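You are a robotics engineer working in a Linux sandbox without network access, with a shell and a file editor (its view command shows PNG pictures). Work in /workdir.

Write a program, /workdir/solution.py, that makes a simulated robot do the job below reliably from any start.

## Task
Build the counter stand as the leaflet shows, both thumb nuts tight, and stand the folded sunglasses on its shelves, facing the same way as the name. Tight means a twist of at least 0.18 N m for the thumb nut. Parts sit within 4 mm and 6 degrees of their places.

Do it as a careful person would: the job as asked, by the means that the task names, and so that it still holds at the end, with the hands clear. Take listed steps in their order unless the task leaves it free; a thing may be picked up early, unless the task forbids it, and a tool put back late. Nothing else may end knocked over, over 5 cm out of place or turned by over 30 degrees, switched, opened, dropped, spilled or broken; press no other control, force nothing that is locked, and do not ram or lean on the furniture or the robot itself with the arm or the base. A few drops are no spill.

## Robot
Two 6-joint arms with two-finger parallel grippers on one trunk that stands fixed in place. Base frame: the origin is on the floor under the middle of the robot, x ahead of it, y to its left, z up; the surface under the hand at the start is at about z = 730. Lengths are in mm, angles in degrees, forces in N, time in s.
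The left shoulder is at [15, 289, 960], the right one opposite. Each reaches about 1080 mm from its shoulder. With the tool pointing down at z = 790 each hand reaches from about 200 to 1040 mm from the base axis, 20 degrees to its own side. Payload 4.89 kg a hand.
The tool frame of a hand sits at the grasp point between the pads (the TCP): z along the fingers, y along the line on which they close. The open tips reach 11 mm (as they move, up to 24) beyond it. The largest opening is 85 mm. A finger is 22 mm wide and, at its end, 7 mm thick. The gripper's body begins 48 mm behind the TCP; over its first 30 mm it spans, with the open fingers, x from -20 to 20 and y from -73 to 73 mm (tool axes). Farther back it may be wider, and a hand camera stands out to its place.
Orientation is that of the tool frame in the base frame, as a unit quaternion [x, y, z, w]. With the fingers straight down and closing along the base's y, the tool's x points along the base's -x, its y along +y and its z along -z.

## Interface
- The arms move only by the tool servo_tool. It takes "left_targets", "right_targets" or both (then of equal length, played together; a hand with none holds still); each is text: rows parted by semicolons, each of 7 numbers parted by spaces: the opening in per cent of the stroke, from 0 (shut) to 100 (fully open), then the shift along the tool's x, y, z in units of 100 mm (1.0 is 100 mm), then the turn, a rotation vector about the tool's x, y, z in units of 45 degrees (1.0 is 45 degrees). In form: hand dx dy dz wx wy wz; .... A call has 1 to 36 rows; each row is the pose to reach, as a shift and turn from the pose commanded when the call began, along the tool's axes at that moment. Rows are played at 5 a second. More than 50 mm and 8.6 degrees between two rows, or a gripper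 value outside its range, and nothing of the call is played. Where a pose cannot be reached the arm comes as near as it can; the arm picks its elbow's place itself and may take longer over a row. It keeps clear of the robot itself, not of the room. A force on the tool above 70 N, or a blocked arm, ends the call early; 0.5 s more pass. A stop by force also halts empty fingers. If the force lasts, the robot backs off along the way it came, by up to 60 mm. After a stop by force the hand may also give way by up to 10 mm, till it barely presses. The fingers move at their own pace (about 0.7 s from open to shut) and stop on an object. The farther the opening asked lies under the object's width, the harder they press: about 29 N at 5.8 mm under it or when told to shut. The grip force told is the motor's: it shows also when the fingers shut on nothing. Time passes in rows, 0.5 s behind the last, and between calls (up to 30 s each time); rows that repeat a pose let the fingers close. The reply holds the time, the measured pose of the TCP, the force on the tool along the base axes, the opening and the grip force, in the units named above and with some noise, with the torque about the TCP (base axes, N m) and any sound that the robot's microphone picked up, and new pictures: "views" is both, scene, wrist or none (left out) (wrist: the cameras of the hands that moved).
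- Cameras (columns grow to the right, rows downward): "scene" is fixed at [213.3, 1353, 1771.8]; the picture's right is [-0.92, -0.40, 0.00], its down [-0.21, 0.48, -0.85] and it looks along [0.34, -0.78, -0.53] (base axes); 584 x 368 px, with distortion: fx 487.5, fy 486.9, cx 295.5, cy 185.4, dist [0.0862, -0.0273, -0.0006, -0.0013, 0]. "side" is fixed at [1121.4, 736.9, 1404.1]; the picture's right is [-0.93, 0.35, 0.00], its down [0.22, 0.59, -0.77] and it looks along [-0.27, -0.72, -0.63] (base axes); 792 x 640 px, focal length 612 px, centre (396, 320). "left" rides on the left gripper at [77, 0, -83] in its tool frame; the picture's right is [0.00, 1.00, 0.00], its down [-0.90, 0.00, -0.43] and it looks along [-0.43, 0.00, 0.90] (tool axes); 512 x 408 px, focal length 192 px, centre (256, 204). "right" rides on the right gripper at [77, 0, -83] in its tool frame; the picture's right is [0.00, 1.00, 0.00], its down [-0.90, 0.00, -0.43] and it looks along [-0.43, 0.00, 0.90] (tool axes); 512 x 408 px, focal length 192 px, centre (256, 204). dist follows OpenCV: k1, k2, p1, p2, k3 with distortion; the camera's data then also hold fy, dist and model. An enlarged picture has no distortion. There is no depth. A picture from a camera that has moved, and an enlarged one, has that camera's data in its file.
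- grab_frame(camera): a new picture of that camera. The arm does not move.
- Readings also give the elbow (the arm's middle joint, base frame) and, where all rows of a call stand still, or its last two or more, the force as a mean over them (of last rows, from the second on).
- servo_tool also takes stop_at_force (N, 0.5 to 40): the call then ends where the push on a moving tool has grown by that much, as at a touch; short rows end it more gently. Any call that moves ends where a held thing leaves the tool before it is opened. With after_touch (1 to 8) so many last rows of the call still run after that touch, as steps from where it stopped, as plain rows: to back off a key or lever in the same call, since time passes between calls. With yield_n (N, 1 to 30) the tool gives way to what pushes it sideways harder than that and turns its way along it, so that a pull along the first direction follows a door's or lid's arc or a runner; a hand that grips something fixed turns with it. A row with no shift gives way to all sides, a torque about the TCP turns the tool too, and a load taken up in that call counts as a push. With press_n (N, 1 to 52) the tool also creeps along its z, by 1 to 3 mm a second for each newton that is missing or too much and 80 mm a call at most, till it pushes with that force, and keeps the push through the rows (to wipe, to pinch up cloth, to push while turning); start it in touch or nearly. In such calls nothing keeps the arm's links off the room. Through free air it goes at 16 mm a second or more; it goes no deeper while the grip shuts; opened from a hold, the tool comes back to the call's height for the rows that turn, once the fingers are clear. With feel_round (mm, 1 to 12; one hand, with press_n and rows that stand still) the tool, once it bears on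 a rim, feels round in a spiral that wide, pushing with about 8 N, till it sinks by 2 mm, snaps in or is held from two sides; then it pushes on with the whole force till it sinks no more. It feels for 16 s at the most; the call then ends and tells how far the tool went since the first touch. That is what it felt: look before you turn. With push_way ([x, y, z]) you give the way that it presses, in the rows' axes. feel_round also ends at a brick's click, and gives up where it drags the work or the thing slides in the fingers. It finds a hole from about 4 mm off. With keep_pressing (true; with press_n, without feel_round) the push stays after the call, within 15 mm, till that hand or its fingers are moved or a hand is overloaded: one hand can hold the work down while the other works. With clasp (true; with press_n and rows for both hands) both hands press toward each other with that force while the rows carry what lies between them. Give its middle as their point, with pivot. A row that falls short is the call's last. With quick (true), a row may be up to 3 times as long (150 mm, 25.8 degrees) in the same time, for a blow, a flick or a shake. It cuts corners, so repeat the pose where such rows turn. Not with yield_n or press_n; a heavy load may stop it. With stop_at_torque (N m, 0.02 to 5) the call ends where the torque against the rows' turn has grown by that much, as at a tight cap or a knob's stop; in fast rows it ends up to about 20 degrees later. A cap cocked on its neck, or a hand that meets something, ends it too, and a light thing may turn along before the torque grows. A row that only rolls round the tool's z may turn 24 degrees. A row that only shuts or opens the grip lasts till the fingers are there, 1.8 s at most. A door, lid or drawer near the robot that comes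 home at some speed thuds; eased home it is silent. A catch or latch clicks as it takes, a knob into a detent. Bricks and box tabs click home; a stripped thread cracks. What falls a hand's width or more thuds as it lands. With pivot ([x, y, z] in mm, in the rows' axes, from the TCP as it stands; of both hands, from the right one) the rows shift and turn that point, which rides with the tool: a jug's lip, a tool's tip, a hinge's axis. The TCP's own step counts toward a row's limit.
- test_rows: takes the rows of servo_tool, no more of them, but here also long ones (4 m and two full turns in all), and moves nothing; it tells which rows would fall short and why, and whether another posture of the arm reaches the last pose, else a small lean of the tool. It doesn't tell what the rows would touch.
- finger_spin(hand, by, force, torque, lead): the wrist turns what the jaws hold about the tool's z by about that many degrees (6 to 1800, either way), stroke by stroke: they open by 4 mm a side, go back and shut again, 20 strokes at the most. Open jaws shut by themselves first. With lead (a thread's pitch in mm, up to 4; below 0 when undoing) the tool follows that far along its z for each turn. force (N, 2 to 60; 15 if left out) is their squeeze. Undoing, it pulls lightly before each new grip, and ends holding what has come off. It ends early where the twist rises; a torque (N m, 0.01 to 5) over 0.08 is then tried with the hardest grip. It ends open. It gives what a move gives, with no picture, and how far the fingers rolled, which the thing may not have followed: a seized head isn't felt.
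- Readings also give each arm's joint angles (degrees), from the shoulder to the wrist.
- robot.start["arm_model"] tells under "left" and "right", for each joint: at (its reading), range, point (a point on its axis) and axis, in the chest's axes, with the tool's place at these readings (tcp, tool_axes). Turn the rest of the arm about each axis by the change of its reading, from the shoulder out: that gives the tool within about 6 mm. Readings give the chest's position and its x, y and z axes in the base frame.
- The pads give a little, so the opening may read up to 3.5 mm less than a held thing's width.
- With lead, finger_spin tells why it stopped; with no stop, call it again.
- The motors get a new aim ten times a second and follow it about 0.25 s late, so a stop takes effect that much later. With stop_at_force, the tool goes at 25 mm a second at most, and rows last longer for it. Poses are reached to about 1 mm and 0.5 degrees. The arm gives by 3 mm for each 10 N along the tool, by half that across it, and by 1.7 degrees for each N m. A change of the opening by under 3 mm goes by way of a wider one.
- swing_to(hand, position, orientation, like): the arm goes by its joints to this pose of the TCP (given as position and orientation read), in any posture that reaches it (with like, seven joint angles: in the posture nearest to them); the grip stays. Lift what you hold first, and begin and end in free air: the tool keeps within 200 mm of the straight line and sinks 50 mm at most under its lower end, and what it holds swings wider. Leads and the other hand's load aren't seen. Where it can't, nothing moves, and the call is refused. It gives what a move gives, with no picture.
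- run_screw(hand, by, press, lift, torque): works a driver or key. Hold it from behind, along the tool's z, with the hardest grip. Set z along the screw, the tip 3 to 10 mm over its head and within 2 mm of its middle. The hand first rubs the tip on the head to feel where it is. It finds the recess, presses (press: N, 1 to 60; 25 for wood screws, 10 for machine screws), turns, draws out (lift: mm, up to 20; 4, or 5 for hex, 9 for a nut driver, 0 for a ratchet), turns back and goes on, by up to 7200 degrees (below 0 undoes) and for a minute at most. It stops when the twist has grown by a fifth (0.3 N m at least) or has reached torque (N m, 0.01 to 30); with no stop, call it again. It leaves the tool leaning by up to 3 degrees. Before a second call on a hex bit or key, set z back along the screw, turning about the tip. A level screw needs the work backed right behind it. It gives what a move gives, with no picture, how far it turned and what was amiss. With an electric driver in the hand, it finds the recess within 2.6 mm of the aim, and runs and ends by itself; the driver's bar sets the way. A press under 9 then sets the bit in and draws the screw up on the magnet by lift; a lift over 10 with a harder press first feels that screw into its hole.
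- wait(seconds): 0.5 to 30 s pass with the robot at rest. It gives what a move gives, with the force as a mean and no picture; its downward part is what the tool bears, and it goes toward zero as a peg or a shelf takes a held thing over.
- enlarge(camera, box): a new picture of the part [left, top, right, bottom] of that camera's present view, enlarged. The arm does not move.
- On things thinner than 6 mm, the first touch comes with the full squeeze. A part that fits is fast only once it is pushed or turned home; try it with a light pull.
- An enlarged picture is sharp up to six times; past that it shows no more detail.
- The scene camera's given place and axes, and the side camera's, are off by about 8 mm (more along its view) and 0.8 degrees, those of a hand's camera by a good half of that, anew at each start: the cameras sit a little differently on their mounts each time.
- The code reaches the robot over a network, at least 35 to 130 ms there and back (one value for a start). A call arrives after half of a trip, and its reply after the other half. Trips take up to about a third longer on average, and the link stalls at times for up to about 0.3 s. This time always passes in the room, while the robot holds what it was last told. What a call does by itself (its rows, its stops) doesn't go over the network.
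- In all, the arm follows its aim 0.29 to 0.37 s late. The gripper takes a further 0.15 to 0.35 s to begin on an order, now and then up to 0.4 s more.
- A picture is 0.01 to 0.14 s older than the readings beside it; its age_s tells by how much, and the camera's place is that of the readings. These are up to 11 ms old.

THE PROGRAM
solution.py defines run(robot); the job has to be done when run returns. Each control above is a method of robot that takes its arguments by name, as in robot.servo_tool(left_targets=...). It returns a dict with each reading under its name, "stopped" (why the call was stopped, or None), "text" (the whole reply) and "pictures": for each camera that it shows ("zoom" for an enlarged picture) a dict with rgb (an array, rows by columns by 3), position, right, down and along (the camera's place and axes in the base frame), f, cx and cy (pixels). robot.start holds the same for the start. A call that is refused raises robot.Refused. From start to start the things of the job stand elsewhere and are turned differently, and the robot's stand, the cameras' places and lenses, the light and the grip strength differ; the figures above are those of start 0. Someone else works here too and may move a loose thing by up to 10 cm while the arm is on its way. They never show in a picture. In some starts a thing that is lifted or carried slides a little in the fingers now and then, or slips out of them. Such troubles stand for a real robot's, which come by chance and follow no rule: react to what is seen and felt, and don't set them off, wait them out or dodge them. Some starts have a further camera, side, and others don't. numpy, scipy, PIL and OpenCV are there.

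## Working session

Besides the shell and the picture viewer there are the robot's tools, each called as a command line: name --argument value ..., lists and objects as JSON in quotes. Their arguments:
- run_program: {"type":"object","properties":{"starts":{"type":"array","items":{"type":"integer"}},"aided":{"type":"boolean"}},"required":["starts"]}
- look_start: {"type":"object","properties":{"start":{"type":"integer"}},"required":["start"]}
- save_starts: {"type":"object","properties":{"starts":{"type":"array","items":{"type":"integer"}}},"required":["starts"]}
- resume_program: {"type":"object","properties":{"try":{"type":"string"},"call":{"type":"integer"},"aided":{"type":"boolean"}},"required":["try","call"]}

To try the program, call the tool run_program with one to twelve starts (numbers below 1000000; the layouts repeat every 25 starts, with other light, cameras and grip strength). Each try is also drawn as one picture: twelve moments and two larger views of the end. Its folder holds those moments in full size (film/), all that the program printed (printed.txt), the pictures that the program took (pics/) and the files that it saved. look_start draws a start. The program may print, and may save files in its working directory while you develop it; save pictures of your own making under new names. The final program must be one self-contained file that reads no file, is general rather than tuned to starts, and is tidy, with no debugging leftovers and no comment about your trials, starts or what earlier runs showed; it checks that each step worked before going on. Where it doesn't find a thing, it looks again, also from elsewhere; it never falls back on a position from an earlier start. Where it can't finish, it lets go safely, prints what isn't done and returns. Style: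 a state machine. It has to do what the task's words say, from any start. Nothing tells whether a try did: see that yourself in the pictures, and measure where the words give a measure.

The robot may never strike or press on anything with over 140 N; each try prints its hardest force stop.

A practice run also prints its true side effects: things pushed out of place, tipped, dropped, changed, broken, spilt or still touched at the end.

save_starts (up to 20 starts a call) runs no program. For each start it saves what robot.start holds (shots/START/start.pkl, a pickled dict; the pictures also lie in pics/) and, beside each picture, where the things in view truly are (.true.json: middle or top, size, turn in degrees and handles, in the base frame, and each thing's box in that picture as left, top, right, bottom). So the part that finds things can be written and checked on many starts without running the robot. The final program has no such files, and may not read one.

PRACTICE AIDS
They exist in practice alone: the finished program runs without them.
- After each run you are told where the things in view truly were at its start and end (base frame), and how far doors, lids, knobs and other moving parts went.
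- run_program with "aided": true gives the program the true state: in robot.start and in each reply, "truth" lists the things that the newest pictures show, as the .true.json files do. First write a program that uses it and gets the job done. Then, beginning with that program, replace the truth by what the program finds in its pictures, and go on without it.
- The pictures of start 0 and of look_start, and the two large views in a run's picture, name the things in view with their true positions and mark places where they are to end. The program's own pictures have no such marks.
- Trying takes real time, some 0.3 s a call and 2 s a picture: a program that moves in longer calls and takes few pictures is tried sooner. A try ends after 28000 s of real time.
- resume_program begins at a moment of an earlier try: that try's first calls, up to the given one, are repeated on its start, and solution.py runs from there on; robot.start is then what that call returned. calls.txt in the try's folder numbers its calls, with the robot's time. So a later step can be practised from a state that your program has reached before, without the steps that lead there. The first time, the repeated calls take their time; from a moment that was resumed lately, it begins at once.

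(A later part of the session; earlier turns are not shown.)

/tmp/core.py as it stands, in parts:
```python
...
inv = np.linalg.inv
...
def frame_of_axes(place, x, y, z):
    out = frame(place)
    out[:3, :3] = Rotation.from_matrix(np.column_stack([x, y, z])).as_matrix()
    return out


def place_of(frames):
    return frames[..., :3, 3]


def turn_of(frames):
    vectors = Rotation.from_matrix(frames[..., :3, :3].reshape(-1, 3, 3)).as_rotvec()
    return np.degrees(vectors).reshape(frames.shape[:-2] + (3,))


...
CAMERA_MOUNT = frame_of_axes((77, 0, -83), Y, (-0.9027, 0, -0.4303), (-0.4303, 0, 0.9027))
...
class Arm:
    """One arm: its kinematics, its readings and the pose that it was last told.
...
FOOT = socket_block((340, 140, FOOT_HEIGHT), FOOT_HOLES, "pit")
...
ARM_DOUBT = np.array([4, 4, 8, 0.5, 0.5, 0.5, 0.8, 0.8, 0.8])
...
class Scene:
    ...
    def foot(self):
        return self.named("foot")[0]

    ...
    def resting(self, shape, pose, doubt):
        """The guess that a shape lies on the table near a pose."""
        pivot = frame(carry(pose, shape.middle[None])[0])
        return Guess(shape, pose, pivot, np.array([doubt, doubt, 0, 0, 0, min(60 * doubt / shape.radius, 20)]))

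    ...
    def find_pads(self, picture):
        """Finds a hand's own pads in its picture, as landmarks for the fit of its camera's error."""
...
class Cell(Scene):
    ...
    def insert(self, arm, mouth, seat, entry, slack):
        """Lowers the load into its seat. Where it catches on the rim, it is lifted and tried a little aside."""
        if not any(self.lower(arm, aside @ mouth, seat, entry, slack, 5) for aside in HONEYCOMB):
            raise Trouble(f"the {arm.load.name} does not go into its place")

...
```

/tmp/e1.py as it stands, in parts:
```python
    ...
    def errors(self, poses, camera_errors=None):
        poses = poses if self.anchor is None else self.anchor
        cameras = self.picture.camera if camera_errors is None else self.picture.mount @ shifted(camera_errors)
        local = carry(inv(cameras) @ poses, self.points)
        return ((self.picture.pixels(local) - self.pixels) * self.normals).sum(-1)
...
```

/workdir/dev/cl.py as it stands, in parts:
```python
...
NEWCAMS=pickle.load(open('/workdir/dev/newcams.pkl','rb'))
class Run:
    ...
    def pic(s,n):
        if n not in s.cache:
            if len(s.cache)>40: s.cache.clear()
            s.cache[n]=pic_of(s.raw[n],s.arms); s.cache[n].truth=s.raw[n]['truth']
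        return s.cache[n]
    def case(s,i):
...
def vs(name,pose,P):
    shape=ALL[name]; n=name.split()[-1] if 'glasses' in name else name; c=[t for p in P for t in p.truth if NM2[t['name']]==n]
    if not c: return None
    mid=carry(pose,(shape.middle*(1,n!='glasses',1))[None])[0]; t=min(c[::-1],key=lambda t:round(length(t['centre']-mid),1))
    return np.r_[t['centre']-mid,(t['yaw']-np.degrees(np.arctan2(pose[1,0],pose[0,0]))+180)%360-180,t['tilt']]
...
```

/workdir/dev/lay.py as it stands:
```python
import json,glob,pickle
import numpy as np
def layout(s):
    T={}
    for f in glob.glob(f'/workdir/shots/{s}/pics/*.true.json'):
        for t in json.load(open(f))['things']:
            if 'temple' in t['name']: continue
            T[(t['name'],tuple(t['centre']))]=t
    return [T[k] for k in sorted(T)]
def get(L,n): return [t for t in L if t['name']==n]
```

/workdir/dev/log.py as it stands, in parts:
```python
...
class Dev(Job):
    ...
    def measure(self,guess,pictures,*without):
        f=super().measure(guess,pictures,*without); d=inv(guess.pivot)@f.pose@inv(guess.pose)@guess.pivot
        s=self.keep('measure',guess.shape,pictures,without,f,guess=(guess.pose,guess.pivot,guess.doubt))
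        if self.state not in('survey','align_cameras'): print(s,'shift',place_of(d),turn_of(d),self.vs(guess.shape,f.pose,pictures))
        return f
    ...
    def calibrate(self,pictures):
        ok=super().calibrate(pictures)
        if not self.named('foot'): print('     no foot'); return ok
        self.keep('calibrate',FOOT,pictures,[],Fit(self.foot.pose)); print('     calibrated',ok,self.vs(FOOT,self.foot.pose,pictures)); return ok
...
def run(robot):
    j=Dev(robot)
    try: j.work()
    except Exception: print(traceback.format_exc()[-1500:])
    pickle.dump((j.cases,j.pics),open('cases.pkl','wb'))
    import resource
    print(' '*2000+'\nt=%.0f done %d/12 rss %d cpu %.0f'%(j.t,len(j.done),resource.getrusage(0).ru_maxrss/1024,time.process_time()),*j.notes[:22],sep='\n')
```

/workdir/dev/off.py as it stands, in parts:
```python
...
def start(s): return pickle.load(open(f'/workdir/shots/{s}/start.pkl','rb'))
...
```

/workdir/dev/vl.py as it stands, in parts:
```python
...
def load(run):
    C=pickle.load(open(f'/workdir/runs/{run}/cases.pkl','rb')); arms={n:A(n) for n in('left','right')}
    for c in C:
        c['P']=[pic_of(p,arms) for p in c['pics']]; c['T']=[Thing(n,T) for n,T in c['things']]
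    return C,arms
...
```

run_program --starts '[4,12,8]' --aided true

```text
start 4: the program ran to its end; ended at 135 s after 63 calls; force stops 0; side effects: none; picture: runs/017_start4/film.png
truly, at the start (base frame, mm): concrete foot middle [882.0, -177.0, 748.0], turned -2.0 degrees; short maple post middle [767.0, 251.0, 787.0], turned -98.0 degrees; small shelf middle [783.0, -370.0, 740.0], turned -82.0 degrees; sample sunglasses middle [631.0, -112.0, 752.0], turned -88.0 degrees; long maple post middle [754.0, 162.0, 814.0], turned -98.0 degrees; small shelf middle [944.0, -425.0, 740.0], turned -109.0 degrees; sample sunglasses middle [683.0, -198.0, 751.0], turned -89.0 degrees; grooved upright middle [841.0, 241.0, 825.0], turned -98.0 degrees; grooved upright middle [829.0, 151.0, 825.0], turned 82.0 degrees; mirror panel middle [913.0, 185.0, 801.0], turned -98.0 degrees; name board middle [1100.0, -356.0, 746.0], turned 126.0 degrees; thumb nut middle [707.0, -498.0, 738.0], turned -26.0 degrees; thumb nut middle [663.0, -327.0, 738.0], turned -103.0 degrees; white sample sunglasses left temple middle [692.0, -194.0, 756.0], turned to 88.0 degrees (shut 88.0, open 0.0); white sample sunglasses right temple middle [698.0, -202.0, 756.0], turned to 87.6 degrees (shut 88.0, open 0.0); orange sample sunglasses right temple middle [646.0, -115.0, 757.0], turned to 87.6 degrees (shut 88.0, open 0.0)
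truly, at the end (base frame, mm): concrete foot middle [882.0, -177.0, 748.0], turned -2.0 degrees; short maple post middle [767.0, 251.0, 787.0], turned -98.0 degrees; small shelf middle [783.0, -370.0, 740.0], turned -82.0 degrees; sample sunglasses middle [631.0, -112.0, 752.0], turned -88.0 degrees; long maple post middle [754.0, 162.0, 814.0], turned -98.0 degrees; small shelf middle [944.0, -425.0, 740.0], turned -109.0 degrees; sample sunglasses middle [683.0, -198.0, 751.0], turned -89.0 degrees; grooved upright middle [841.0, 241.0, 825.0], turned -98.0 degrees; grooved upright middle [829.0, 151.0, 825.0], turned 82.0 degrees; mirror panel middle [913.0, 185.0, 801.0], turned -98.0 degrees; name board middle [1100.0, -356.0, 746.0], turned 126.0 degrees; thumb nut middle [707.0, -498.0, 738.0], turned -26.0 degrees; thumb nut middle [663.0, -327.0, 738.0], turned -103.0 degrees
truly, parts that move: white sample sunglasses left temple turns from 88 (shut) to 0 (open) degrees: 88 at the start, 88 to 88 on the way, 88 at the end; white sample sunglasses right temple turns from 88 (shut) to 0 (open) degrees: 87.6 at the start, 87.6 to 87.6 on the way, 87.6 at the end; orange sample sunglasses right temple turns from 88 (shut) to 0 (open) degrees: 87.6 at the start, 87.6 to 87.6 on the way, 87.6 at the end; orange sample sunglasses left temple turns from 88 (shut) to 0 (open) degrees: 88 at the start, 88 to 88 on the way, 88 at the end
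[0. 0. 1.] | true [-0.2 -0.2 -0.5] yaw -0 tilt 0
     cam [[-0.66, 1.96, -3.97, 0.91, 0.06, 0.19, 0.0, 0.49, -0.67], [-2.19, -0.58, -11.07, 0.01, 0.17, 0.11, 0.04, -0.48, 0.75]] foot [array([ 882. , -176.8,  728.8])] 15
  36 ALIGN_CAMERAS 
     calibrated True | true [-0.5  0.  -0.4] yaw -0 tilt 0
     cam [[-0.64, 1.76, -4.0, 0.78, 0.01, 0.13, -0.25, 0.46, -0.3], [-1.9, 0.73, -14.11, 0.03, 0.05, 0.16, 0.25, -0.46, 0.28]] foot [array([ 882.5, -177. ,  730.4])] 15
                                                                                                                                                                                                                                                                                                                                                                                                                                                                                                                                                                                                                                                                                                                                                                                                                                                                                                                                                                                                                                                                                                                                                                                                                                                                                                                                                                                                                                                                                                                                                                                                                                                                                                                                                                                                                                                                                                                                                                                                            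                                                                    
t=135 done 0/12 rss 213 cpu 53

start 12: the program ran to its end; ended at 133 s after 62 calls; force stops 0; side effects: none; picture: runs/017_start12/film.png
truly, at the start (base frame, mm): concrete foot middle [846.0, 35.0, 748.0], turned -89.0 degrees; short maple post middle [701.0, 360.0, 787.0], turned -70.0 degrees; small shelf middle [751.0, -281.0, 740.0], turned 71.0 degrees; sample sunglasses middle [697.0, 101.0, 752.0], turned -110.0 degrees; long maple post middle [732.0, 275.0, 814.0], turned -70.0 degrees; small shelf middle [938.0, -301.0, 740.0], turned -96.0 degrees; sample sunglasses middle [636.0, -98.0, 751.0], turned -94.0 degrees; grooved upright middle [772.0, 385.0, 825.0], turned -70.0 degrees; grooved upright middle [803.0, 301.0, 825.0], turned 110.0 degrees; mirror panel middle [861.0, 370.0, 801.0], turned -70.0 degrees; name board middle [1103.0, -280.0, 746.0], turned -56.0 degrees; thumb nut middle [640.0, -319.0, 738.0], turned -57.0 degrees; thumb nut middle [866.0, -365.0, 738.0], turned 95.0 degrees; white sample sunglasses right temple middle [650.0, -103.0, 756.0], turned to 87.6 degrees (shut 88.0, open 0.0); white sample sunglasses left temple middle [645.0, -94.0, 756.0], turned to 88.0 degrees (shut 88.0, open 0.0); drilled block middle [784.0, 342.0, 743.0], turned -70.0 degrees
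truly, at the end (base frame, mm): concrete foot middle [846.0, 35.0, 748.0], turned -89.0 degrees; short maple post middle [701.0, 360.0, 787.0], turned -70.0 degrees; small shelf middle [751.0, -281.0, 740.0], turned 71.0 degrees; sample sunglasses middle [697.0, 101.0, 752.0], turned -110.0 degrees; long maple post middle [732.0, 275.0, 814.0], turned -70.0 degrees; small shelf middle [938.0, -301.0, 740.0], turned -96.0 degrees; sample sunglasses middle [636.0, -98.0, 751.0], turned -94.0 degrees; grooved upright middle [772.0, 385.0, 825.0], turned -70.0 degrees; grooved upright middle [803.0, 301.0, 825.0], turned 110.0 degrees; mirror panel middle [861.0, 370.0, 801.0], turned -70.0 degrees; name board middle [1103.0, -280.0, 746.0], turned -56.0 degrees; thumb nut middle [640.0, -319.0, 738.0], turned -57.0 degrees; thumb nut middle [866.0, -365.0, 738.0], turned 95.0 degrees
truly, parts that move: white sample sunglasses right temple turns from 88 (shut) to 0 (open) degrees: 87.6 at the start, 87.6 to 87.6 on the way, 87.6 at the end; white sample sunglasses left temple turns from 88 (shut) to 0 (open) degrees: 88 at the start, 88 to 88 on the way, 88 at the end; orange sample sunglasses right temple turns from 88 (shut) to 0 (open) degrees: 87.6 at the start, 87.6 to 87.6 on the way, 87.6 at the end; orange sample sunglasses left temple turns from 88 (shut) to 0 (open) degrees: 88 at the start, 88 to 88 on the way, 88 at the end
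. ] up [0. 0. 1.] | true [ 1.  -0.5 -0.5] yaw 0 tilt 0
     cam [[0.36, -2.49, -1.42, 0.2, 0.09, -0.56, -0.0, 0.21, -0.17], [-2.08, 4.48, -11.0, 0.57, -0.23, -0.15, 0.03, -0.22, 0.25]] foot [array([845.4,  35.4, 728.9])] 15
  36 ALIGN_CAMERAS 
     calibrated True | true [-1.1 -0.1  0.2] yaw 0 tilt 0
     cam [[0.45, -2.8, -1.37, 0.0, 0.01, -0.61, 0.61, 0.3, -0.6], [-1.98, 3.9, -11.01, 0.24, -0.29, -0.16, -0.62, -0.3, 0.61]] foot [array([847.1,  35.1, 729.8])] 15
                                                                                                                                                                                                                                                                                                                                                                                                                                                                                                                                                                                                                                                                                                                                                                                                                                                                                                                                                                                                                                                                                                                                                                                                                                                                                                                                                                                                                                                                                                                                                                                                                                                                                                                                                                                                                                                                                                                                                                                                            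                                                                    
t=133 done 0/12 rss 207 cpu 50

start 8: the program ran to its end; ended at 129 s after 62 calls; force stops 0; side effects: none; picture: runs/017_start8/film.png
truly, at the start (base frame, mm): concrete foot middle [848.0, -50.0, 748.0], turned -90.0 degrees; short maple post middle [738.0, 279.0, 787.0], turned -95.0 degrees; small shelf middle [778.0, -412.0, 740.0], turned 69.0 degrees; sample sunglasses middle [706.0, 23.0, 752.0], turned -79.0 degrees; long maple post middle [730.0, 189.0, 814.0], turned -95.0 degrees; small shelf middle [944.0, -342.0, 740.0], turned 66.0 degrees; sample sunglasses middle [649.0, -166.0, 751.0], turned -110.0 degrees; grooved upright middle [812.0, 273.0, 825.0], turned -95.0 degrees; grooved upright middle [805.0, 183.0, 825.0], turned 85.0 degrees; mirror panel middle [887.0, 221.0, 801.0], turned -95.0 degrees; name board middle [1031.0, -134.0, 746.0], turned 23.0 degrees; thumb nut middle [741.0, -92.0, 738.0], turned 70.0 degrees; thumb nut middle [731.0, -259.0, 738.0], turned 134.0 degrees; white sample sunglasses right temple middle [661.0, -174.0, 756.0], turned to 87.6 degrees (shut 88.0, open 0.0); white sample sunglasses left temple middle [659.0, -165.0, 756.0], turned to 88.0 degrees (shut 88.0, open 0.0); orange sample sunglasses left temple middle [714.0, 29.0, 757.0], turned to 88.0 degrees (shut 88.0, open 0.0)
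truly, at the end (base frame, mm): concrete foot middle [848.0, -50.0, 748.0], turned -90.0 degrees; short maple post middle [738.0, 279.0, 787.0], turned -95.0 degrees; small shelf middle [778.0, -412.0, 740.0], turned 69.0 degrees; sample sunglasses middle [706.0, 23.0, 752.0], turned -79.0 degrees; long maple post middle [730.0, 189.0, 814.0], turned -95.0 degrees; small shelf middle [944.0, -342.0, 740.0], turned 66.0 degrees; sample sunglasses middle [649.0, -166.0, 751.0], turned -110.0 degrees; grooved upright middle [812.0, 273.0, 825.0], turned -95.0 degrees; grooved upright middle [805.0, 183.0, 825.0], turned 85.0 degrees; mirror panel middle [887.0, 221.0, 801.0], turned -95.0 degrees; name board middle [1031.0, -134.0, 746.0], turned 23.0 degrees; thumb nut middle [741.0, -92.0, 738.0], turned 70.0 degrees; thumb nut middle [731.0, -259.0, 738.0], turned 134.0 degrees
truly, parts that move: white sample sunglasses right temple turns from 88 (shut) to 0 (open) degrees: 87.6 at the start, 87.6 to 87.6 on the way, 87.6 at the end; white sample sunglasses left temple turns from 88 (shut) to 0 (open) degrees: 88 at the start, 88 to 88 on the way, 88 at the end; orange sample sunglasses left temple turns from 88 (shut) to 0 (open) degrees: 88 at the start, 88 to 88 on the way, 88 at the end; orange sample sunglasses right temple turns from 88 (shut) to 0 (open) degrees: 87.6 at the start, 87.6 to 87.6 on the way, 87.6 at the end
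] up [0. 0. 1.] | true [ 1.3  1.1 -0.5] yaw -0 tilt 0
     cam [[-1.16, 3.69, 3.07, 0.03, -0.0, 0.27, 0.0, -0.52, -0.24], [0.64, -5.59, 7.2, -0.12, 0.11, -0.03, -0.03, 0.53, 0.29]] foot [array([846.5, -49.9, 729.3])] 15
  35 ALIGN_CAMERAS 
     calibrated True | true [ 0.5  0.2 -0.2] yaw -0 tilt 0
     cam [[-1.16, 3.46, 3.02, -0.13, -0.01, 0.23, -0.05, -0.63, -0.3], [0.66, -5.81, 7.23, -0.26, 0.09, -0.03, 0.04, 0.63, 0.28]] foot [array([847.5, -50.1, 730.2])] 15
                                                                                                                                                                                                                                                                                                                                                                                                                                                                                                                                                                                                                                                                                                                                                                                                                                                                                                                                                                                                                                                                                                                                                                                                                                                                                                                                                                                                                                                                                                                                                                                                                                                                                                                                                                                                                                                                                                                                                                                                            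                                                                    
t=129 done 0/12 rss 204 cpu 53
```

```bash
cd /workdir/dev; cat > /tmp/q.py <<'E'
import sys; sys.path.insert(0,'/workdir/dev')
from cl import *
np.set_printoptions(precision=2,suppress=True,linewidth=170)
for run in('017_start4','017_start12','017_start8'):
    R=Run(run)
    for h in('left','right'):
        P=[p for p in R.raw.values() if p['arm']==h]
        D=np.array([place_of(p['mount']@inv(CAMERA_MOUNT))-place_of(p['reading']) for p in P]); Rm=np.array([p['mount'][:3,:3] for p in P])
        A_=np.concatenate([np.broadcast_to(np.eye(3),Rm.shape),Rm],2).reshape(-1,6); x=np.linalg.lstsq(A_,D.ravel(),rcond=None)[0]
        rot=np.array([turn_of(p['mount']@inv(CAMERA_MOUNT)@inv(p['reading'])) for p in P])
        print(run,h,'base',x[:3],'cam',x[3:],'res',np.std((D.ravel()-A_@x).reshape(-1,3),0),'rot',rot.mean(0),rot.std(0))
        if run.endswith('8') or h=='right' and run.endswith('4'):
            for p,d in zip(P,D): print('    ',place_of(p['reading']).round(),d)
E
python /tmp/q.py
```

```text
import 2.2
017_start4 left base [ 0.36 -0.31  0.51] cam [-0.03  0.22  0.02] res [0.15 0.17 0.09] rot [-0.04 -0.07 -0.04] [0.05 0.05 0.05]
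017_start4 right base [-0.    0.9  -0.17] cam [0.07 0.19 4.04] res [0.1  0.12 0.19] rot [-0.03 -0.05 -0.03] [0.04 0.03 0.05]
     [ 539. -305. 1029.] [ 2.   1.1 -3.7]
     [ 778. -480. 1117.] [ 1.86  0.85 -3.58]
     [ 865. -480. 1165.] [ 3.18  1.03 -2.32]
     [ 776. -201. 1121.] [ 1.93  0.86 -3.43]
     [ 864. -200. 1167.] [ 3.25  1.15 -2.41]
     [ 878. -170.  892.] [-0.44  3.06 -3.77]
     [779. -81. 848.] [ 0.54 -1.26 -3.86]
     [ 876. -196.  837.] [-0.45 -1.82 -3.09]
     [ 883. -294.  874.] [-2.1   2.54 -3.28]
     [ 903. -274.  852.] [ 1.01  1.94 -4.25]
017_start12 left base [ 0.01 -0.09  0.44] cam [-0.1   0.04  0.08] res [0.06 0.15 0.13] rot [ 0.07 -0.02 -0.04] [0.03 0.04 0.04]
017_start12 right base [ 0.8   0.36 -0.37] cam [-0.12  0.17  2.38] res [0.18 0.17 0.11] rot [ 0.08 -0.06 -0.02] [0.03 0.05 0.04]
017_start8 left base [-0.31  0.38  0.43] cam [-0.04  0.07 -0.05] res [0.16 0.14 0.14] rot [0.02 0.05 0.06] [0.02 0.05 0.05]
     [ 596.  215. 1064.] [-0.42  0.5   0.19]
     [ 778.  330. 1118.] [-0.4   0.34  0.65]
     [ 866.  329. 1162.] [-0.5   0.31  0.56]
     [ 779.   61. 1117.] [-0.14  0.56  0.53]
     [ 868.   60. 1161.] [-0.39  0.23  0.7 ]
     [786. -88. 871.] [-0.32  0.26  0.4 ]
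     [729. -32. 871.] [-0.37  0.2   0.44]
     [854.  28. 866.] [-0.35  0.46  0.36]
     [773. -10. 895.] [-0.19  0.32  0.64]
     [813.  21. 866.] [0.1  0.61 0.51]
017_start8 right base [-0.22 -0.9  -0.53] cam [-0.02  0.21 -0.18] res [0.1  0.11 0.14] rot [0.03 0.06 0.07] [0.06 0.04 0.04]
     [ 602. -348.  992.] [-0.1  -0.98 -0.49]
     [ 778. -479. 1117.] [-0.31 -1.03 -0.16]
     [ 866. -480. 1162.] [-0.06 -0.69 -0.14]
     [ 779. -199. 1119.] [ 0.02 -0.82 -0.11]
     [ 867. -200. 1163.] [-0.21 -1.08 -0.53]
     [787. -14. 870.] [-0.41 -0.73 -0.24]
     [ 771. -166.  846.] [-0.3  -1.11 -0.41]
     [ 853. -128.  867.] [-0.25 -1.14 -0.3 ]
     [817.   3. 906.] [-0.24 -0.83 -0.18]
     [ 840. -127.  866.] [-0.31 -1.15 -0.4 ]
```

```bash
cd /workdir/dev; cat > /tmp/q.py <<'E'
import sys; sys.path.insert(0,'/workdir/dev')
from cl import *
np.set_printoptions(precision=2,suppress=True,linewidth=170)
E_=dict(NEWCAMS)
for r in('016_start14','016_start24'): E_[r]={n:e[0] for n,e in Run(r).C[-1]['cams'].items()}
for run,e in E_.items():
    n=int(run.split('start')[1]); st=pickle.load(open(f'/workdir/shots/{n}/start.pkl','rb')); b={}
    for h in('left','right'):
        a=Arm(h,st); d=st['pictures'][h]; m=frame_of_axes(d['position'],d['right'],d['down'],d['along']); b[h]=place_of(m@inv(CAMERA_MOUNT))-place_of(a.reading)
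    if len(e['left'])==9: print(run,'b diff',b['left']-b['right'],'errors diff',e['left'][6:]-e['right'][6:])
def one(run):
    R=Run(run)
    for p in R.raw.values():
        t=p['mount']@inv(CAMERA_MOUNT); t[:3,3]=place_of(p['reading']); p['mount']=t@CAMERA_MOUNT
    i=[i for i,c in enumerate(R.C) if c['kind']=='calibrate' and c['state']=='align_cameras'][0]; S,g,P,wo=R.case(i)
    for a in R.arms.values(): a.errors=np.zeros(9)
    for n in(0,1): S.find_pads(R.pic(n))
    S.calibrate(P[:8]); ok=S.calibrate(P)
    print(run,ok,*[a.errors.round(2) for a in R.arms.values()],vs('foot',S.foot.pose,P)[:4],flush=True)
import multiprocessing as mp
mp.Pool(2).map(one,('017_start4','017_start12','017_start8'),1)
E
python /tmp/q.py
```

```text
import 2.1
015_start8 b diff [-0.22  1.71  0.68] errors diff [-0.06 -1.23 -0.53]
015_start4 b diff [-1.72 -1.6   4.28] errors diff [-0.52  1.09 -0.88]
015_start11 b diff [-0.83 -0.7   0.87] errors diff [ 1.13  0.62 -0.82]
015_start1 b diff [ 1.39  0.79 -0.21] errors diff [-1.27 -0.86 -0.21]
015_start15 b diff [-0.81 -0.4   0.69] errors diff [ 0.73  0.56 -0.97]
015_start9 b diff [-1.04 -0.47  0.87] errors diff [ 1.05  0.37 -0.96]
015_start5 b diff [-1.16 -0.52  0.84] errors diff [ 0.84 -0.38 -0.21]
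015_start16 b diff [-0.38  1.12  0.72] errors diff [-0.06 -1.48 -0.67]
016_start14 b diff [-0.59  1.15  0.61] errors diff [ 0.41 -0.77 -0.45]
016_start24 b diff [ 0.04 -1.08  0.43] errors diff [-0.42  1.02 -0.44]
017_start4 True [-0.68  1.7  -4.01  0.72  0.02  0.11  0.05 -0.    0.01] [ -1.77  -1.25 -10.68  -0.37   0.02   0.21  -0.05  -0.    -0.02] [-0.43  0.13 -0.21 -0.  ]
017_start12 True [ 0.45 -2.81 -1.38 -0.01 -0.   -0.63 -0.07  0.06  0.28] [ -1.9    3.68 -10.91   0.12  -0.33  -0.18   0.07  -0.06  -0.31] [-0.41  0.12 -0.31  0.33]
017_start8 True [-1.17  3.46  3.03 -0.14 -0.02  0.22 -0.    0.02  0.11] [ 0.61 -5.86  7.21 -0.3   0.11 -0.05 -0.   -0.02 -0.12] [ 0.23 -0.14 -0.11 -0.06]
```

```bash
cd /workdir; cp -r src /tmp/src_run016; cd dev; cat off.py | head -40; cat > /tmp/q.py <<'E'
import sys; sys.path.insert(0,'/workdir/dev')
from cl import *
import __main__
np.set_printoptions(precision=2,suppress=True,linewidth=170)
ARM_DOUBT[6:]=1e-3
def one(a):
    run,mode=a
    R=Run(run)
    for p in R.raw.values():
        t=p['mount']@inv(CAMERA_MOUNT); t[:3,3]=place_of(p['reading']); p['mount']=(t if mode else p['reading'])@CAMERA_MOUNT
    i=[i for i,c in enumerate(R.C) if c['kind']=='calibrate' and c['state']=='align_cameras'][0]; S,g,P,wo=R.case(i)
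    for a in R.arms.values(): a.errors=np.zeros(9)
    for n in(0,1): S.find_pads(R.pic(n))
    S.calibrate(P[:8]); ok=S.calibrate(P)
    sc=[place_of(inv(S.foot.pose)@S.measure(S.resting(FOOT,S.foot.pose,2),[p],S.foot).pose)[:2] for p in P[8:]]
    print(run,mode,ok,*[a.errors[:6].round(2) for a in R.arms.values()],vs('foot',S.foot.pose,P)[:4],'scatter',np.std(sc,0),flush=True)
import multiprocessing as mp
mp.Pool(2).map(one,list(itertools.product(('017_start4','017_start12','017_start8'),(0,1))),1)
E
python /tmp/q.py
```

```text
import sys,pickle,time,glob,importlib; sys.path[:0]=['/tmp','/workdir/dev']
import subprocess; subprocess.run('cat /workdir/src/[a-z]_*.py > /tmp/core.py',shell=True)
t0=time.time()
from core import *
print('import %.1f'%(time.time()-t0))
import core
from lay import layout,get
np.set_printoptions(precision=2,suppress=True,linewidth=170)
def tpose(t):
    T=frame([*t['centre'][:2],t['foot_top_z'][0]],[0,0,t['yaw']])
    return T@frame((0,21,0)) if 'shelf' in t['name'] else T
SH={'concrete foot':FOOT,'drilled block':BLOCK,'grooved upright':UPRIGHT,'long maple post':LONG_POST,'short maple post':SHORT_POST,'mirror panel':MIRROR,'name board':BOARD,'sample sunglasses':SHAPES['white glasses'],'small shelf':SHELF,'thumb nut':NUT}
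NM={'concrete foot':'foot','drilled block':'block','grooved upright':'upright','long maple post':'long post','short maple post':'short post','mirror panel':'mirror','name board':'board','small shelf':'shelf','thumb nut':'nut'}
def from_truth(L):
    return [Thing(NM.get(t['name']) or ('orange glasses' if t['size'][2]==44 else 'white glasses'),tpose(t)) for t in L if t['name'] in SH]
def things(s):
    W=from_truth(layout(s))
    if not any(t.name=='block' for t in W):
        lp=[t for t in W if t.name=='long post'][0]; W.append(Thing('block',lp.pose@frame((-45,71.5,-6))))
    b=[t for t in W if t.name=='block'][0]
    for t in W:
        if t.name in('upright','mirror','short post','long post'): t.carrier,t.rise=b,26
    return W
def start(s): return pickle.load(open(f'/workdir/shots/{s}/start.pkl','rb'))
if __name__=='__main__':
    for n in 'FOOT BLOCK SHORT_POST LONG_POST UPRIGHT SHELF NUT MIRROR BOARD WHITE_GLASSES EASEL'.split():
        S=getattr(core,n); print(n,len(S.edges),len(S.faces),len(S.grips))
    for s in range(25):
        W=things(s); print(s,len(W),' '.join('%s(%d,%d|%d)'%(t.name[:3],*t.pose[:2,3],turn_of(t.pose)[2]) for t in W if t.name in('foot','block','board','shelf','nut','orange glasses','white glasses')))
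import 2.6
017_start4 1 True [-0.69  1.7  -4.01  0.72  0.02  0.11] [ -1.78  -1.24 -10.67  -0.37   0.02   0.2 ] [-0.4   0.13 -0.21 -0.01] scatter [0.17 0.15]
017_start4 0 True [-0.66  1.7  -4.03  0.71  0.    0.09] [ -1.79  -1.27 -10.71  -0.38   0.01   0.18] [-0.28 -0.02 -0.13 -0.06] scatter [0.24 0.15]
017_start12 1 True [ 0.45 -2.81 -1.41 -0.01 -0.   -0.63] [ -1.86   3.63 -10.81   0.11  -0.36  -0.2 ] [-0.45  0.14 -0.15  0.33] scatter [0.22 0.21]
017_start12 0 True [ 0.56 -2.77 -1.48  0.   -0.03 -0.57] [ -1.82   3.61 -10.88   0.09  -0.35  -0.14] [-0.33  0.42 -0.26  0.34] scatter [0.18 0.17]
017_start8 0 True [-1.28  3.46  2.95 -0.15  0.02  0.18] [ 0.62 -5.77  7.18 -0.26  0.1  -0.07] [ 0.08 -0.06 -0.19 -0.05] scatter [0.19 0.17]
017_start8 1 True [-1.17  3.47  3.   -0.14 -0.02  0.22] [ 0.62 -5.86  7.24 -0.3   0.11 -0.05] [ 0.23 -0.15 -0.12 -0.06] scatter [0.13 0.2 ]
```

```bash
cd /workdir; grep -v '^\.$' runs/016_start14/printed.txt | cut -c1-170 | grep -v '^ *$' | grep -v 'stop_at_torque' | awk '/ 3[4-9][0-9] [A-Z]/{f=1} / 4[5-9][0-9] [A-Z]/{f=0} /APPROACH mirror/{f=1} /APPROACH orange/{f=0} f'; echo; grep -h '  >' runs/016_start1[14]/printed.txt | grep -v torque | cut -c8-170 | sed 's/the force on the tool changed by as much as was//'
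```

```text
 361 APPROACH shelf
     #56 measure shelf q0.90 a0.93 s1.18 shift [-0.1 -0.1  0. ] [0.  0.  0.2] | true [0.1 1.1 0. ] yaw -0 tilt 0
 370 TAKE shelf
     #57 measure shelf q0.95 a0.90 s1.18 shift [-0.2  0.3  0. ] [0.  0.  0.1] | true [0.3 0.8 0. ] yaw -0 tilt 0
     clasp w 24.2 27.7 F [ 0.2 -0.2  1.8]
     plan shelf right seat 0.2 spot (0, 0, 14) w 24 skew 0 lean 15 cpu 0
 383 MOUNT shelf
       > the held thing left the tool; the commanded pose at [-589.7  -28.   -40.2] 146 F [ 0.2 -1.7 -0.9] tz -0.02 w 0.0 22.7 {}
mount: the shelf slipped out of the hand
 385 RECOVER shelf
 391 SEARCH shelf
     #58 measure foot q0.81 a-0.38 s0.03 shift [-0.1 -0.1  0. ] [-0.  0. -0.] | true [0.2 0.9 0.1] yaw 0 tilt 0
     #59 measure block q0.00 a0.00 s0.00 shift [0. 0. 0.] [0. 0. 0.] 
     #60 measure shelf q0.30 a-0.23 s2.21 shift [  6.2 -12.8   0. ] [ 0.   0.  -0.4] | true [ 10.  -21.1   0. ] yaw 3 tilt 0
     #61 find shelf q0.90 a0.73 s2.20 at [ 753.4 -614.5  730. ] up [0. 0. 1.] | true [1.  1.3 0. ] yaw -1 tilt 0
     #62 measure shelf q0.86 a0.78 s4.29 shift [0.2 0.3 0. ] [ 0.   0.  -0.2] | true [0.8 1.  0. ] yaw -0 tilt 0
     #63 find shelf q0.86 a0.78 s4.29 at [ 753.5 -614.2  730. ] up [0. 0. 1.] | true [0.8 1.  0. ] yaw -0 tilt 0
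     plan shelf right seat 0.4 spot (0, 0, 14) w 24 skew 0 lean 15 cpu 0
1028 APPROACH mirror
     #96 measure mirror q0.90 a0.46 s0.39 shift [-0.2  0.7  0. ] [-2.4 -0.2  0.3] | true [-0.3  0.4  0. ] yaw 1 tilt 3
1036 TAKE mirror
     #97 measure mirror q1.00 a0.65 s0.52 shift [-0.   0.1 -0.1] [-0.2 -0.2 -0. ] | true [-0.5  0.1  0.1] yaw 1 tilt 3
     clasp w 3.9 24.3 F [-0.3 -0.3  0.7]
     plan mirror left seat 0.1 spot (0, 0, 116) w 4 skew 0 lean 15 cpu 0
1049 MOUNT mirror
     #98 measure mirror q0.89 a0.33 s1.59 shift [ 0.2 -0.   0.2] [0.3 0.  0.1] | true [ 0.2  0.6 -0. ] yaw -180 tilt 0
     #99 measure mirror q0.89 a0.33 s1.59 shift [ 0.2 -0.   0.2] [0.3 0.  0.1] | true [ 0.3  0.6 -0. ] yaw -180 tilt 0
     #100 measure upright q0.96 a0.62 s0.48 shift [-0.1  0.  -0.1] [-0.  -0.1 -0.1] | true [0.6 1.2 0.2] yaw -1 tilt 0
     #101 measure upright q0.96 a0.77 s0.51 shift [ 0.   0.1 -0.1] [-0.1  0.2  0.4] | true [-0.   1.4  0.2] yaw -1 tilt 0
       > the force on the tool changed by as much as was  at [ 0.8  0.2 -0.2] -1 F [ 0.8  0.  -0.2] tz 0.05 w 3.9 24.1 {'stop_at_force': 5}
1076 RELEASE mirror
     #102 measure mirror q0.96 a0.42 s1.17 shift [-0.  -0.3 -0.1] [-0.4  0.2 -0.1] | true [0.4 0.9 0.2] yaw -179 tilt 0
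     plan board left seat 0.1 spot (0, 0, 116) w 4 skew 0 lean 15 cpu 0
1085 IDENTIFY board
     #103 measure board q0.94 a0.91 s2.15 shift [1.9 0.7 0. ] [0.  0.  0.1] | true [0.4 0.9 0. ] yaw 179 tilt 0
     markings 0.00
     markings 2.00
     markings -1.65
     markings -3.65
     plan board right seat 2.9 spot (0, 0, 19) w 28 skew 22 lean 0 cpu 1
1111 APPROACH board
     #104 measure board q0.95 a0.94 s0.97 shift [-0.4  0.4  0. ] [ 0.   0.  -0.2] | true [0.8 0.5 0. ] yaw -0 tilt 0
1120 TAKE board
     #105 measure board q0.99 a0.90 s0.87 shift [0.4 0.1 0. ] [0. 0. 0.] | true [0.4 0.4 0. ] yaw -0 tilt 0
     clasp w 30.9 27.6 F [-0.4 -0.3  6.1]
     plan board right seat 0.3 spot (0, 0, 19) w 28 skew 0 lean 0 cpu 0
1132 MOUNT board
     #106 measure board q0.83 a0.82 s1.66 shift [-0.2 -0.4  1. ] [-1.2  0.4 -0.1] | true [ 1.4  0.7 -0.7] yaw 0 tilt 5
     #107 measure board q0.82 a0.82 s1.66 shift [-0.1 -0.4  1. ] [-1.2  0.3 -0.1] | true [ 1.4  0.7 -0.7] yaw 0 tilt 5
     #108 measure upright q0.92 a0.54 s0.20 shift [-0.  0. -0.] [0.1 0.1 0.1] | true [0.4 0.9 0.1] yaw 0 tilt 0
     #109 measure upright q0.96 a0.55 s0.26 shift [ 0.  0. -0.] [-0.  -0.  -0.6] | true [0.1 1.1 0.2] yaw -0 tilt 0
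       > the force on the tool changed by as much as was  at [ 1.  -0.6  0.2] 0 F [ 0.  -0.6  0.4] tz 0.0 w 28.2 27.3 {'stop_at_force': 5}
1156 RELEASE board
     #110 measure board q0.95 a0.84 s1.91 shift [-0.4 -0.7 -0.3] [-1.1 -0.   0.5] | true [-0.2  1.5  0.4] yaw -0 tilt 0
     plan orange glasses right seat 0.5 spot (36, 5.5, 32) w 17 skew 0 lean 15 cpu 0

>    F [-0.5 -0.2  0.6] tz 0.01 w 36.1 42.3 {'stop_at_force': 2.5}
>   at [ 0.6  1.1 19.2] 0 F [ 0.6 -0.1  1.8] tz 0.02 w 23.9 42.8 {'stop_at_force': 5}
> - at [ 0.6  1.  19. ] 0 F [ 0.9 -0.9  7.2] tz -0.04 w 23.9 42.6 {'press_n': 8}
>   at [-0.7  0.9 -0. ] -0 F [-0.4 -0.6  0.8] tz 0.01 w 23.9 43.3 {'stop_at_force': 5}
>   at [ 0.3 -1.5  5.7] 0 F [0.7 1.  1. ] tz -0.02 w 27.1 42.7 {'stop_at_force': 5}
>   at [ 0.9 -2.  10.9] 0 F [-0.1  0.   1.9] tz 0.01 w 27.8 42.7 {'stop_at_force': 5}
> - at [ 0.6 -1.4 10.8] 0 F [ 0.5 -0.2  8.4] tz 0.02 w 27.8 43.0 {'press_n': 8}
>   at [-1.1 -3.4  5.8] 0 F [-0.3 -0.3  0.3] tz -0.02 w 27.8 42.9 {'stop_at_force': 5}
>   at [ 1.3  1.2 26.9] -0 F [0.7 0.2 0.6] tz 0.0 w 17.8 42.7 {'stop_at_force': 5}
> - at [ 1.4  0.9 26.8] -0 F [-0.1 -0.3  6.9] tz -0.03 w 17.8 42.7 {'press_n': 8}
>   at [ 2.5  1.  27.1] 0 F [0.2 0.  0.5] tz 0.01 w 17.8 42.4 {'stop_at_force': 5}
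> - at [ 2.3  0.8 26.9] 0 F [-0.6 -1.   6.2] tz 0.0 w 17.8 43.1 {'press_n': 8}
>   at [-0.8  2.6 26.6] -0 F [-0.4  1.   0.5] tz -0.02 w 17.8 42.6 {'stop_at_force': 5}
> - at [-1.   2.6 26.5] -0 F [-0.2  0.5  6.8] tz -0.01 w 17.8 42.7 {'press_n': 8}
>   at [ 0.6  1.  26.5] -0 F [ 0.6 -1.2  0.1] tz -0.01 w 17.8 42.8 {'stop_at_force': 5}
> - at [ 0.2  0.8 26.5] 0 F [ 0.5 -0.5  7.4] tz 0.01 w 17.8 42.2 {'press_n': 8}
>   at [-1.1 -0.6 26.6] 0 F [-0.3  0.9 -0.2] tz 0.0 w 17.8 42.9 {'stop_at_force': 5}
> - at [-1.3 -0.6 26.6] 0 F [-0.4 -0.6  7.6] tz 0.04 w 17.8 42.8 {'press_n': 8}
>   at [ 1.4  2.7 26.5] -0 F [ 0.5 -0.2  0.7] tz 0.0 w 17.8 43.2 {'stop_at_force': 5}
> - at [ 1.   2.5 26.5] -0 F [-0.1 -0.3  7.5] tz 0.0 w 17.8 42.6 {'press_n': 8}
>   at [ 0.3  0.8 -0.7] -0 F [1.  0.2 0.8] tz 0.08 w 4.1 38.6 {'stop_at_force': 5}
>    F [-1.7 -0.1  0.1] tz -0.01 w 27.8 42.7 {'stop_at_force': 2.5}
>   at [-1.1 -0.5 -0.6] 0 F [-0.2 -0.1 -0.1] tz -0.01 w 28.0 42.7 {'stop_at_force': 5}
>   at [ 0.1  0.3 -0.6] 0 F [-0.8 -0.7  1. ] tz -0.04 w 17.6 11.9 {'stop_at_force': 2.5}
>   at [-0.3 -2.8 -0.2] 0 F [-0.6 -0.3  0.8] tz 0.02 w 17.4 9.6 {'stop_at_force': 2.5}
>   at [ 1.2 -0.1 -0.2] 0 F [ 0.2 -0.6  1.4] tz 0.0 w 18.1 28.1 {'stop_at_force': 5}
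>   at [ 0.7 -0.5  0. ] 0 F [ 0.8 -0.8  1. ] tz 0.0 w 18.0 27.3 {'stop_at_force': 5}
>   at [ 0.1 -0.3  0.1] -0 F [0.9 0.1 1.4] tz -0.01 w 24.0 28.1 {'stop_at_force': 5}
>    F [0.1 0.2 0.6] tz -0.03 w 24.0 28.1 {'stop_at_force': 2.5}
> the held thing left the tool; the commanded pose at [-589.7  -28.   -40.2] 146 F [ 0.2 -1.7 -0.9] tz -0.02 w 0.0 22.7 {}
>   at [ 0.7 -0.6 -0.3] -0 F [0.5 1.  0.7] tz -0.02 w 23.9 27.8 {'stop_at_force': 5}
>   at [ 0.2 -2.4  6.1] 0 F [-1.   0.1  0.7] tz 0.04 w 26.4 28.4 {'stop_at_force': 5}
>   at [ 1.4 -3.9  6.6] 0 F [-0.2 -0.3  1.4] tz 0.02 w 27.9 28.0 {'stop_at_force': 5}
>   at [ 0.2 -0.5 -0.3] 0 F [-0.2 -0.7  0.4] tz 0.0 w 18.0 27.7 {'stop_at_force': 5}
>   at [-0.4  0.  -0. ] -0 F [0.9 0.4 0.2] tz 0.05 w 18.1 27.8 {'stop_at_force': 5}
>   at [ 0.8  0.2 -0.2] -1 F [ 0.8  0.  -0.2] tz 0.05 w 3.9 24.1 {'stop_at_force': 5}
>   at [ 1.  -0.6  0.2] 0 F [ 0.  -0.6  0.4] tz 0.0 w 28.2 27.3 {'stop_at_force': 5}
>   at [ 0.1 -0.6 -1.3] 0 F [0.  0.6 0.7] tz -0.01 w 17.5 7.2 {'stop_at_force': 2.5}
>    F [-0.1 -0.6  0.7] tz 0.01 w 19.2 7.4 {'stop_at_force': 2.5}
>   at [ 1.1 -1.4  0.3] -0 F [0.4 0.1 0.7] tz 0.03 w 17.7 7.1 {'stop_at_force': 2.5}
```

```bash
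cd /workdir; grep -v '^\.$' runs/016_start11/printed.txt | cut -c1-170 | grep -v '^ *$' | grep -v 'stop_at_torque' | grep -v 'press_n' | awk '/MOUNT (shelf|nut|upright)/{f=1} /APPROACH/{f=0} f' | sed 's/the force on the tool changed by as much as was//'; cd dev;  python cl.py 016_start14 '[106]' 1.7 2
```

```text
 269 MOUNT shelf
     #49 measure shelf q0.91 a0.76 s1.66 shift [ 0.8  0.4 -0.2] [ 0.1  0.2 -0.1] | true [-0.2  0.  -0.1] yaw 0 tilt 0
     #50 measure shelf q0.91 a0.76 s1.66 shift [ 0.8  0.4 -0.2] [ 0.1  0.2 -0.1] | true [-0.2  0.  -0.1] yaw 0 tilt 0
     #51 measure short post q0.90 a0.79 s0.46 shift [-0.3 -0.3 -0.1] [ 0.  -0.2 -0. ] | true [-0.7  0.2  0.4] yaw 0 tilt 0
 291 RELEASE shelf
     #52 measure shelf q0.88 a0.80 s2.02 shift [ 0.  -2.2  0.1] [2.4 0.1 0. ] | true [-0.2  0.2 -0.4] yaw 0 tilt 3
     plan shelf right put down 2.9 spot (60, -36, 8) w 36 skew 0 lean 30 cpu 2
 369 MOUNT shelf
     #59 measure shelf q0.96 a0.83 s1.79 shift [ 0.2  0.3 -0.2] [ 0.2  0.5 -0. ] | true [-0.9 -0.4 -0.8] yaw 0 tilt 0
     #60 measure shelf q0.96 a0.83 s1.79 shift [ 0.2  0.3 -0.2] [ 0.2  0.5 -0. ] | true [-0.9 -0.4 -0.8] yaw 0 tilt 0
     #61 measure long post q0.93 a0.80 s0.36 shift [ 0. -0. -0.] [-0.1  0.3 -0.1] | true [-0.5  0.6 -0.1] yaw -1 tilt 0
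       >   at [ 0.6  1.1 19.2] 0 F [ 0.6 -0.1  1.8] tz 0.02 w 23.9 42.8 {'stop_at_force': 5}
       >   at [-0.7  0.9 -0. ] -0 F [-0.4 -0.6  0.8] tz 0.01 w 23.9 43.3 {'stop_at_force': 5}
 401 RELEASE shelf
     #62 measure shelf q0.88 a0.85 s2.03 shift [-0.1 -3.4  0.4] [2.6 0.2 0.1] | true [-0.3  0.1 -0.6] yaw 0 tilt 3
     plan nut left seat 0.4 spot (0, 0, 15) w 27.3 skew 0 lean 0 cpu 5
 439 MOUNT nut
     #65 measure nut q0.96 a0.57 s1.77 shift [ 0.2  0.1 -0.2] [ 0.1 -1.3 -0. ] | true [-0.3  0.   0.2] yaw 122 tilt 0
     #66 measure nut q0.95 a0.58 s1.78 shift [ 0.3  0.1 -0.2] [ 0.  -1.6 -0. ] | true [-0.4 -0.   0.2] yaw 122 tilt 0
     #67 measure shelf q0.78 a0.79 s0.59 shift [ 0.2 -2.   0.1] [ 0.6 -0.   0.1] | true [-0.3  0.4 -1. ] yaw 0 tilt 3
     #68 measure stud q0.98 a0.30 s1.49 shift [-0.3  0.3 -0. ] [0. 0. 0.] 
       >   at [ 0.3 -1.5  5.7] 0 F [0.7 1.  1. ] tz -0.02 w 27.1 42.7 {'stop_at_force': 5}
 468 TIGHTEN nut
 589 RELEASE nut
     #69 measure nut q0.94 a0.65 s2.15 shift [ 0.2 -2.4  0.2] [ 0.5  0.2 -0.1] | true [-0.7  0.  -0.4] yaw 103 tilt 1
     plan nut right seat 0.4 spot (0, 0, 15) w 27.3 skew 0 lean 0 cpu 3
 626 MOUNT nut
     #72 measure nut q0.96 a0.76 s1.30 shift [ 0.8 -0.  -0.4] [-0.2 -0.3 -0. ] | true [-0.6  0.5 -0.5] yaw -162 tilt 0
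     #73 measure nut q0.96 a0.76 s1.30 shift [ 0.8 -0.  -0.4] [-0.2 -0.3 -0. ] | true [-0.6  0.5 -0.5] yaw -162 tilt 0
     #74 measure shelf q0.88 a0.80 s0.91 shift [ 0.3 -3.   0.4] [1.5 0.2 0.4] | true [-0.7  0.5 -0.9] yaw -0 tilt 3
     #75 measure stud q0.99 a0.31 s1.81 shift [0.2 0.2 0. ] [0. 0. 0.] 
       >   at [ 0.9 -2.  10.9] 0 F [-0.1  0.   1.9] tz 0.01 w 27.8 42.7 {'stop_at_force': 5}
       >   at [-1.1 -3.4  5.8] 0 F [-0.3 -0.3  0.3] tz -0.02 w 27.8 42.9 {'stop_at_force': 5}
 655 TIGHTEN nut
 778 RELEASE nut
     #76 measure nut q0.95 a0.62 s2.04 shift [-0.1 -1.5  0.3] [-0.3  0.3 -0. ] | true [-0.8  0.4 -0.4] yaw 175 tilt 1
     plan upright left seat 0.1 spot (0, 0, 162) w 18 skew 0 lean 15 cpu 0
 810 MOUNT upright
     #79 measure upright q0.87 a0.50 s1.47 shift [ 0.9  0.2 -1.2] [ 0.2  0.1 -1. ] | true [-0.5  0.3 -0.1] yaw -1 tilt 0
     #80 measure upright q0.87 a0.50 s1.47 shift [ 0.9  0.2 -1.3] [ 0.2  0.1 -1. ] | true [-0.5  0.3 -0.2] yaw -1 tilt 0
     #81 measure foot q0.98 a0.83 s0.45 shift [ 0.1 -0.   0.1] [-0.  -0.   0.1] | true [-0.3  0.4 -0.3] yaw 0 tilt 0
 831 RELEASE upright
     #82 measure upright q0.87 a0.56 s1.30 shift [ 0.1 -0.  -0. ] [0.  0.  0.4] | true [-0.6  0.3 -0.2] yaw -1 tilt 0
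     plan upright right seat 0.3 spot (0, 0, 162) w 18 skew 0 lean 30 cpu 0
 866 MOUNT upright
     #85 measure upright q0.79 a0.68 s1.25 shift [-0.2  0.1 -0.2] [-1.3 -0.4 -0.1] | true [-2.9  0.5  1. ] yaw -0 tilt 0
     #86 measure upright q0.79 a0.69 s1.25 shift [-0.1  0.1 -0.4] [-1.2 -0.4  0. ] | true [-2.6  0.5  0.7] yaw 0 tilt 0
     #87 measure foot q0.97 a0.65 s0.37 shift [0.2 0.4 0.3] [-0.   0.  -0.1] | true [ 0.1 -0.  -0.4] yaw 0 tilt 0
       >   at [ 1.3  1.2 26.9] -0 F [0.7 0.2 0.6] tz 0.0 w 17.8 42.7 {'stop_at_force': 5}
       >   at [ 2.5  1.  27.1] 0 F [0.2 0.  0.5] tz 0.01 w 17.8 42.4 {'stop_at_force': 5}
       >   at [-0.8  2.6 26.6] -0 F [-0.4  1.   0.5] tz -0.02 w 17.8 42.6 {'stop_at_force': 5}
       >   at [ 0.6  1.  26.5] -0 F [ 0.6 -1.2  0.1] tz -0.01 w 17.8 42.8 {'stop_at_force': 5}
       >   at [-1.1 -0.6 26.6] 0 F [-0.3  0.9 -0.2] tz 0.0 w 17.8 42.9 {'stop_at_force': 5}
       >   at [ 1.4  2.7 26.5] -0 F [ 0.5 -0.2  0.7] tz 0.0 w 17.8 43.2 {'stop_at_force': 5}
 936 RELEASE upright
     #88 measure upright q0.85 a0.62 s1.14 shift [-0.1 -0.3  0.3] [-0.2 -0.1 -1.2] | true [-1.1  0.4 -0.5] yaw 2 tilt 0
     plan mirror left seat 0.5 spot (0, 0, 116) w 4 skew 0 lean 30 cpu 1
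import 1.7
```

View /tmp/m.png

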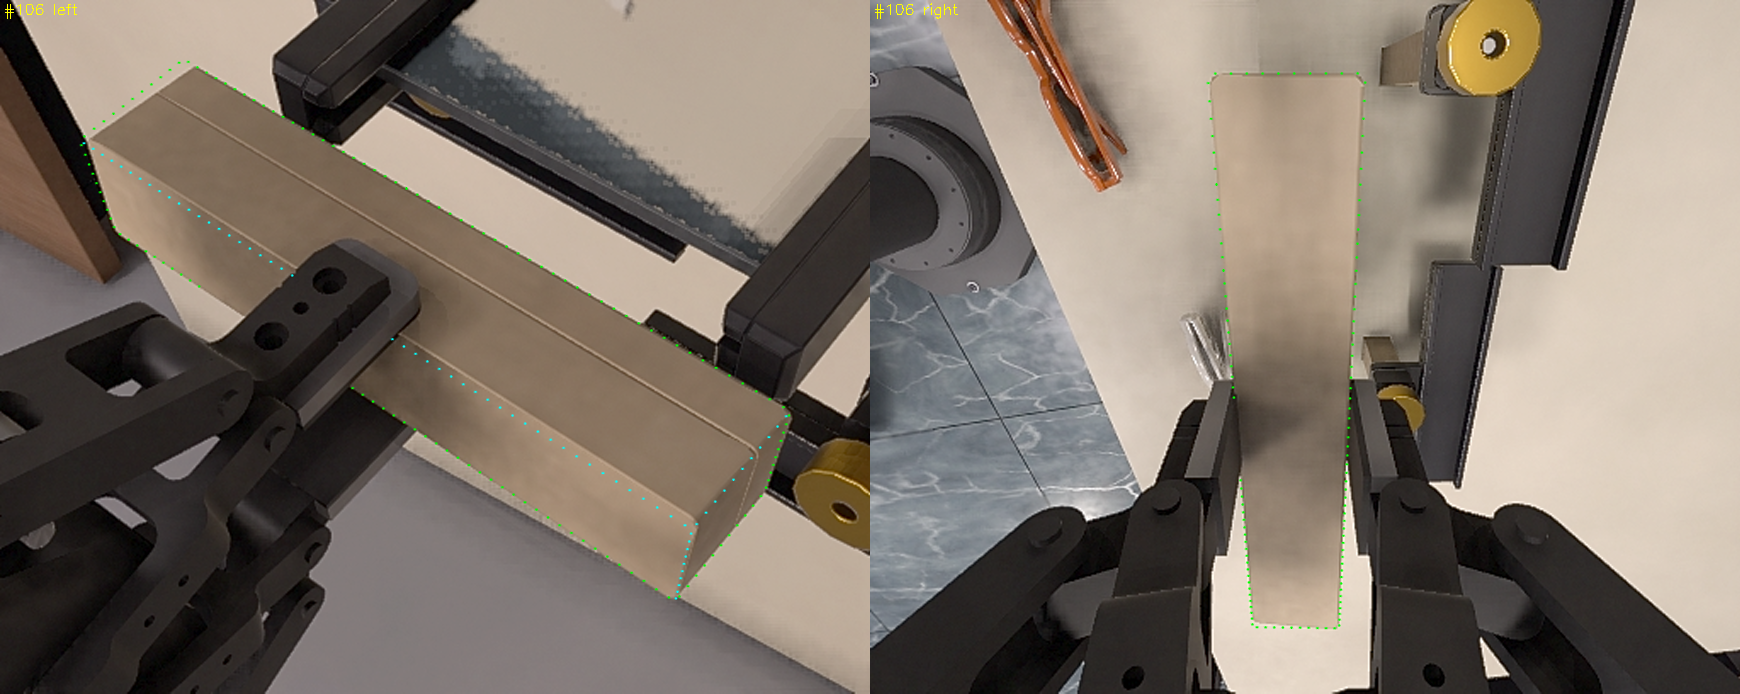

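```bash
cd /workdir/dev;  python cl.py 016_start11 '[86]' 1.9 2
```

```text
import 1.7
```

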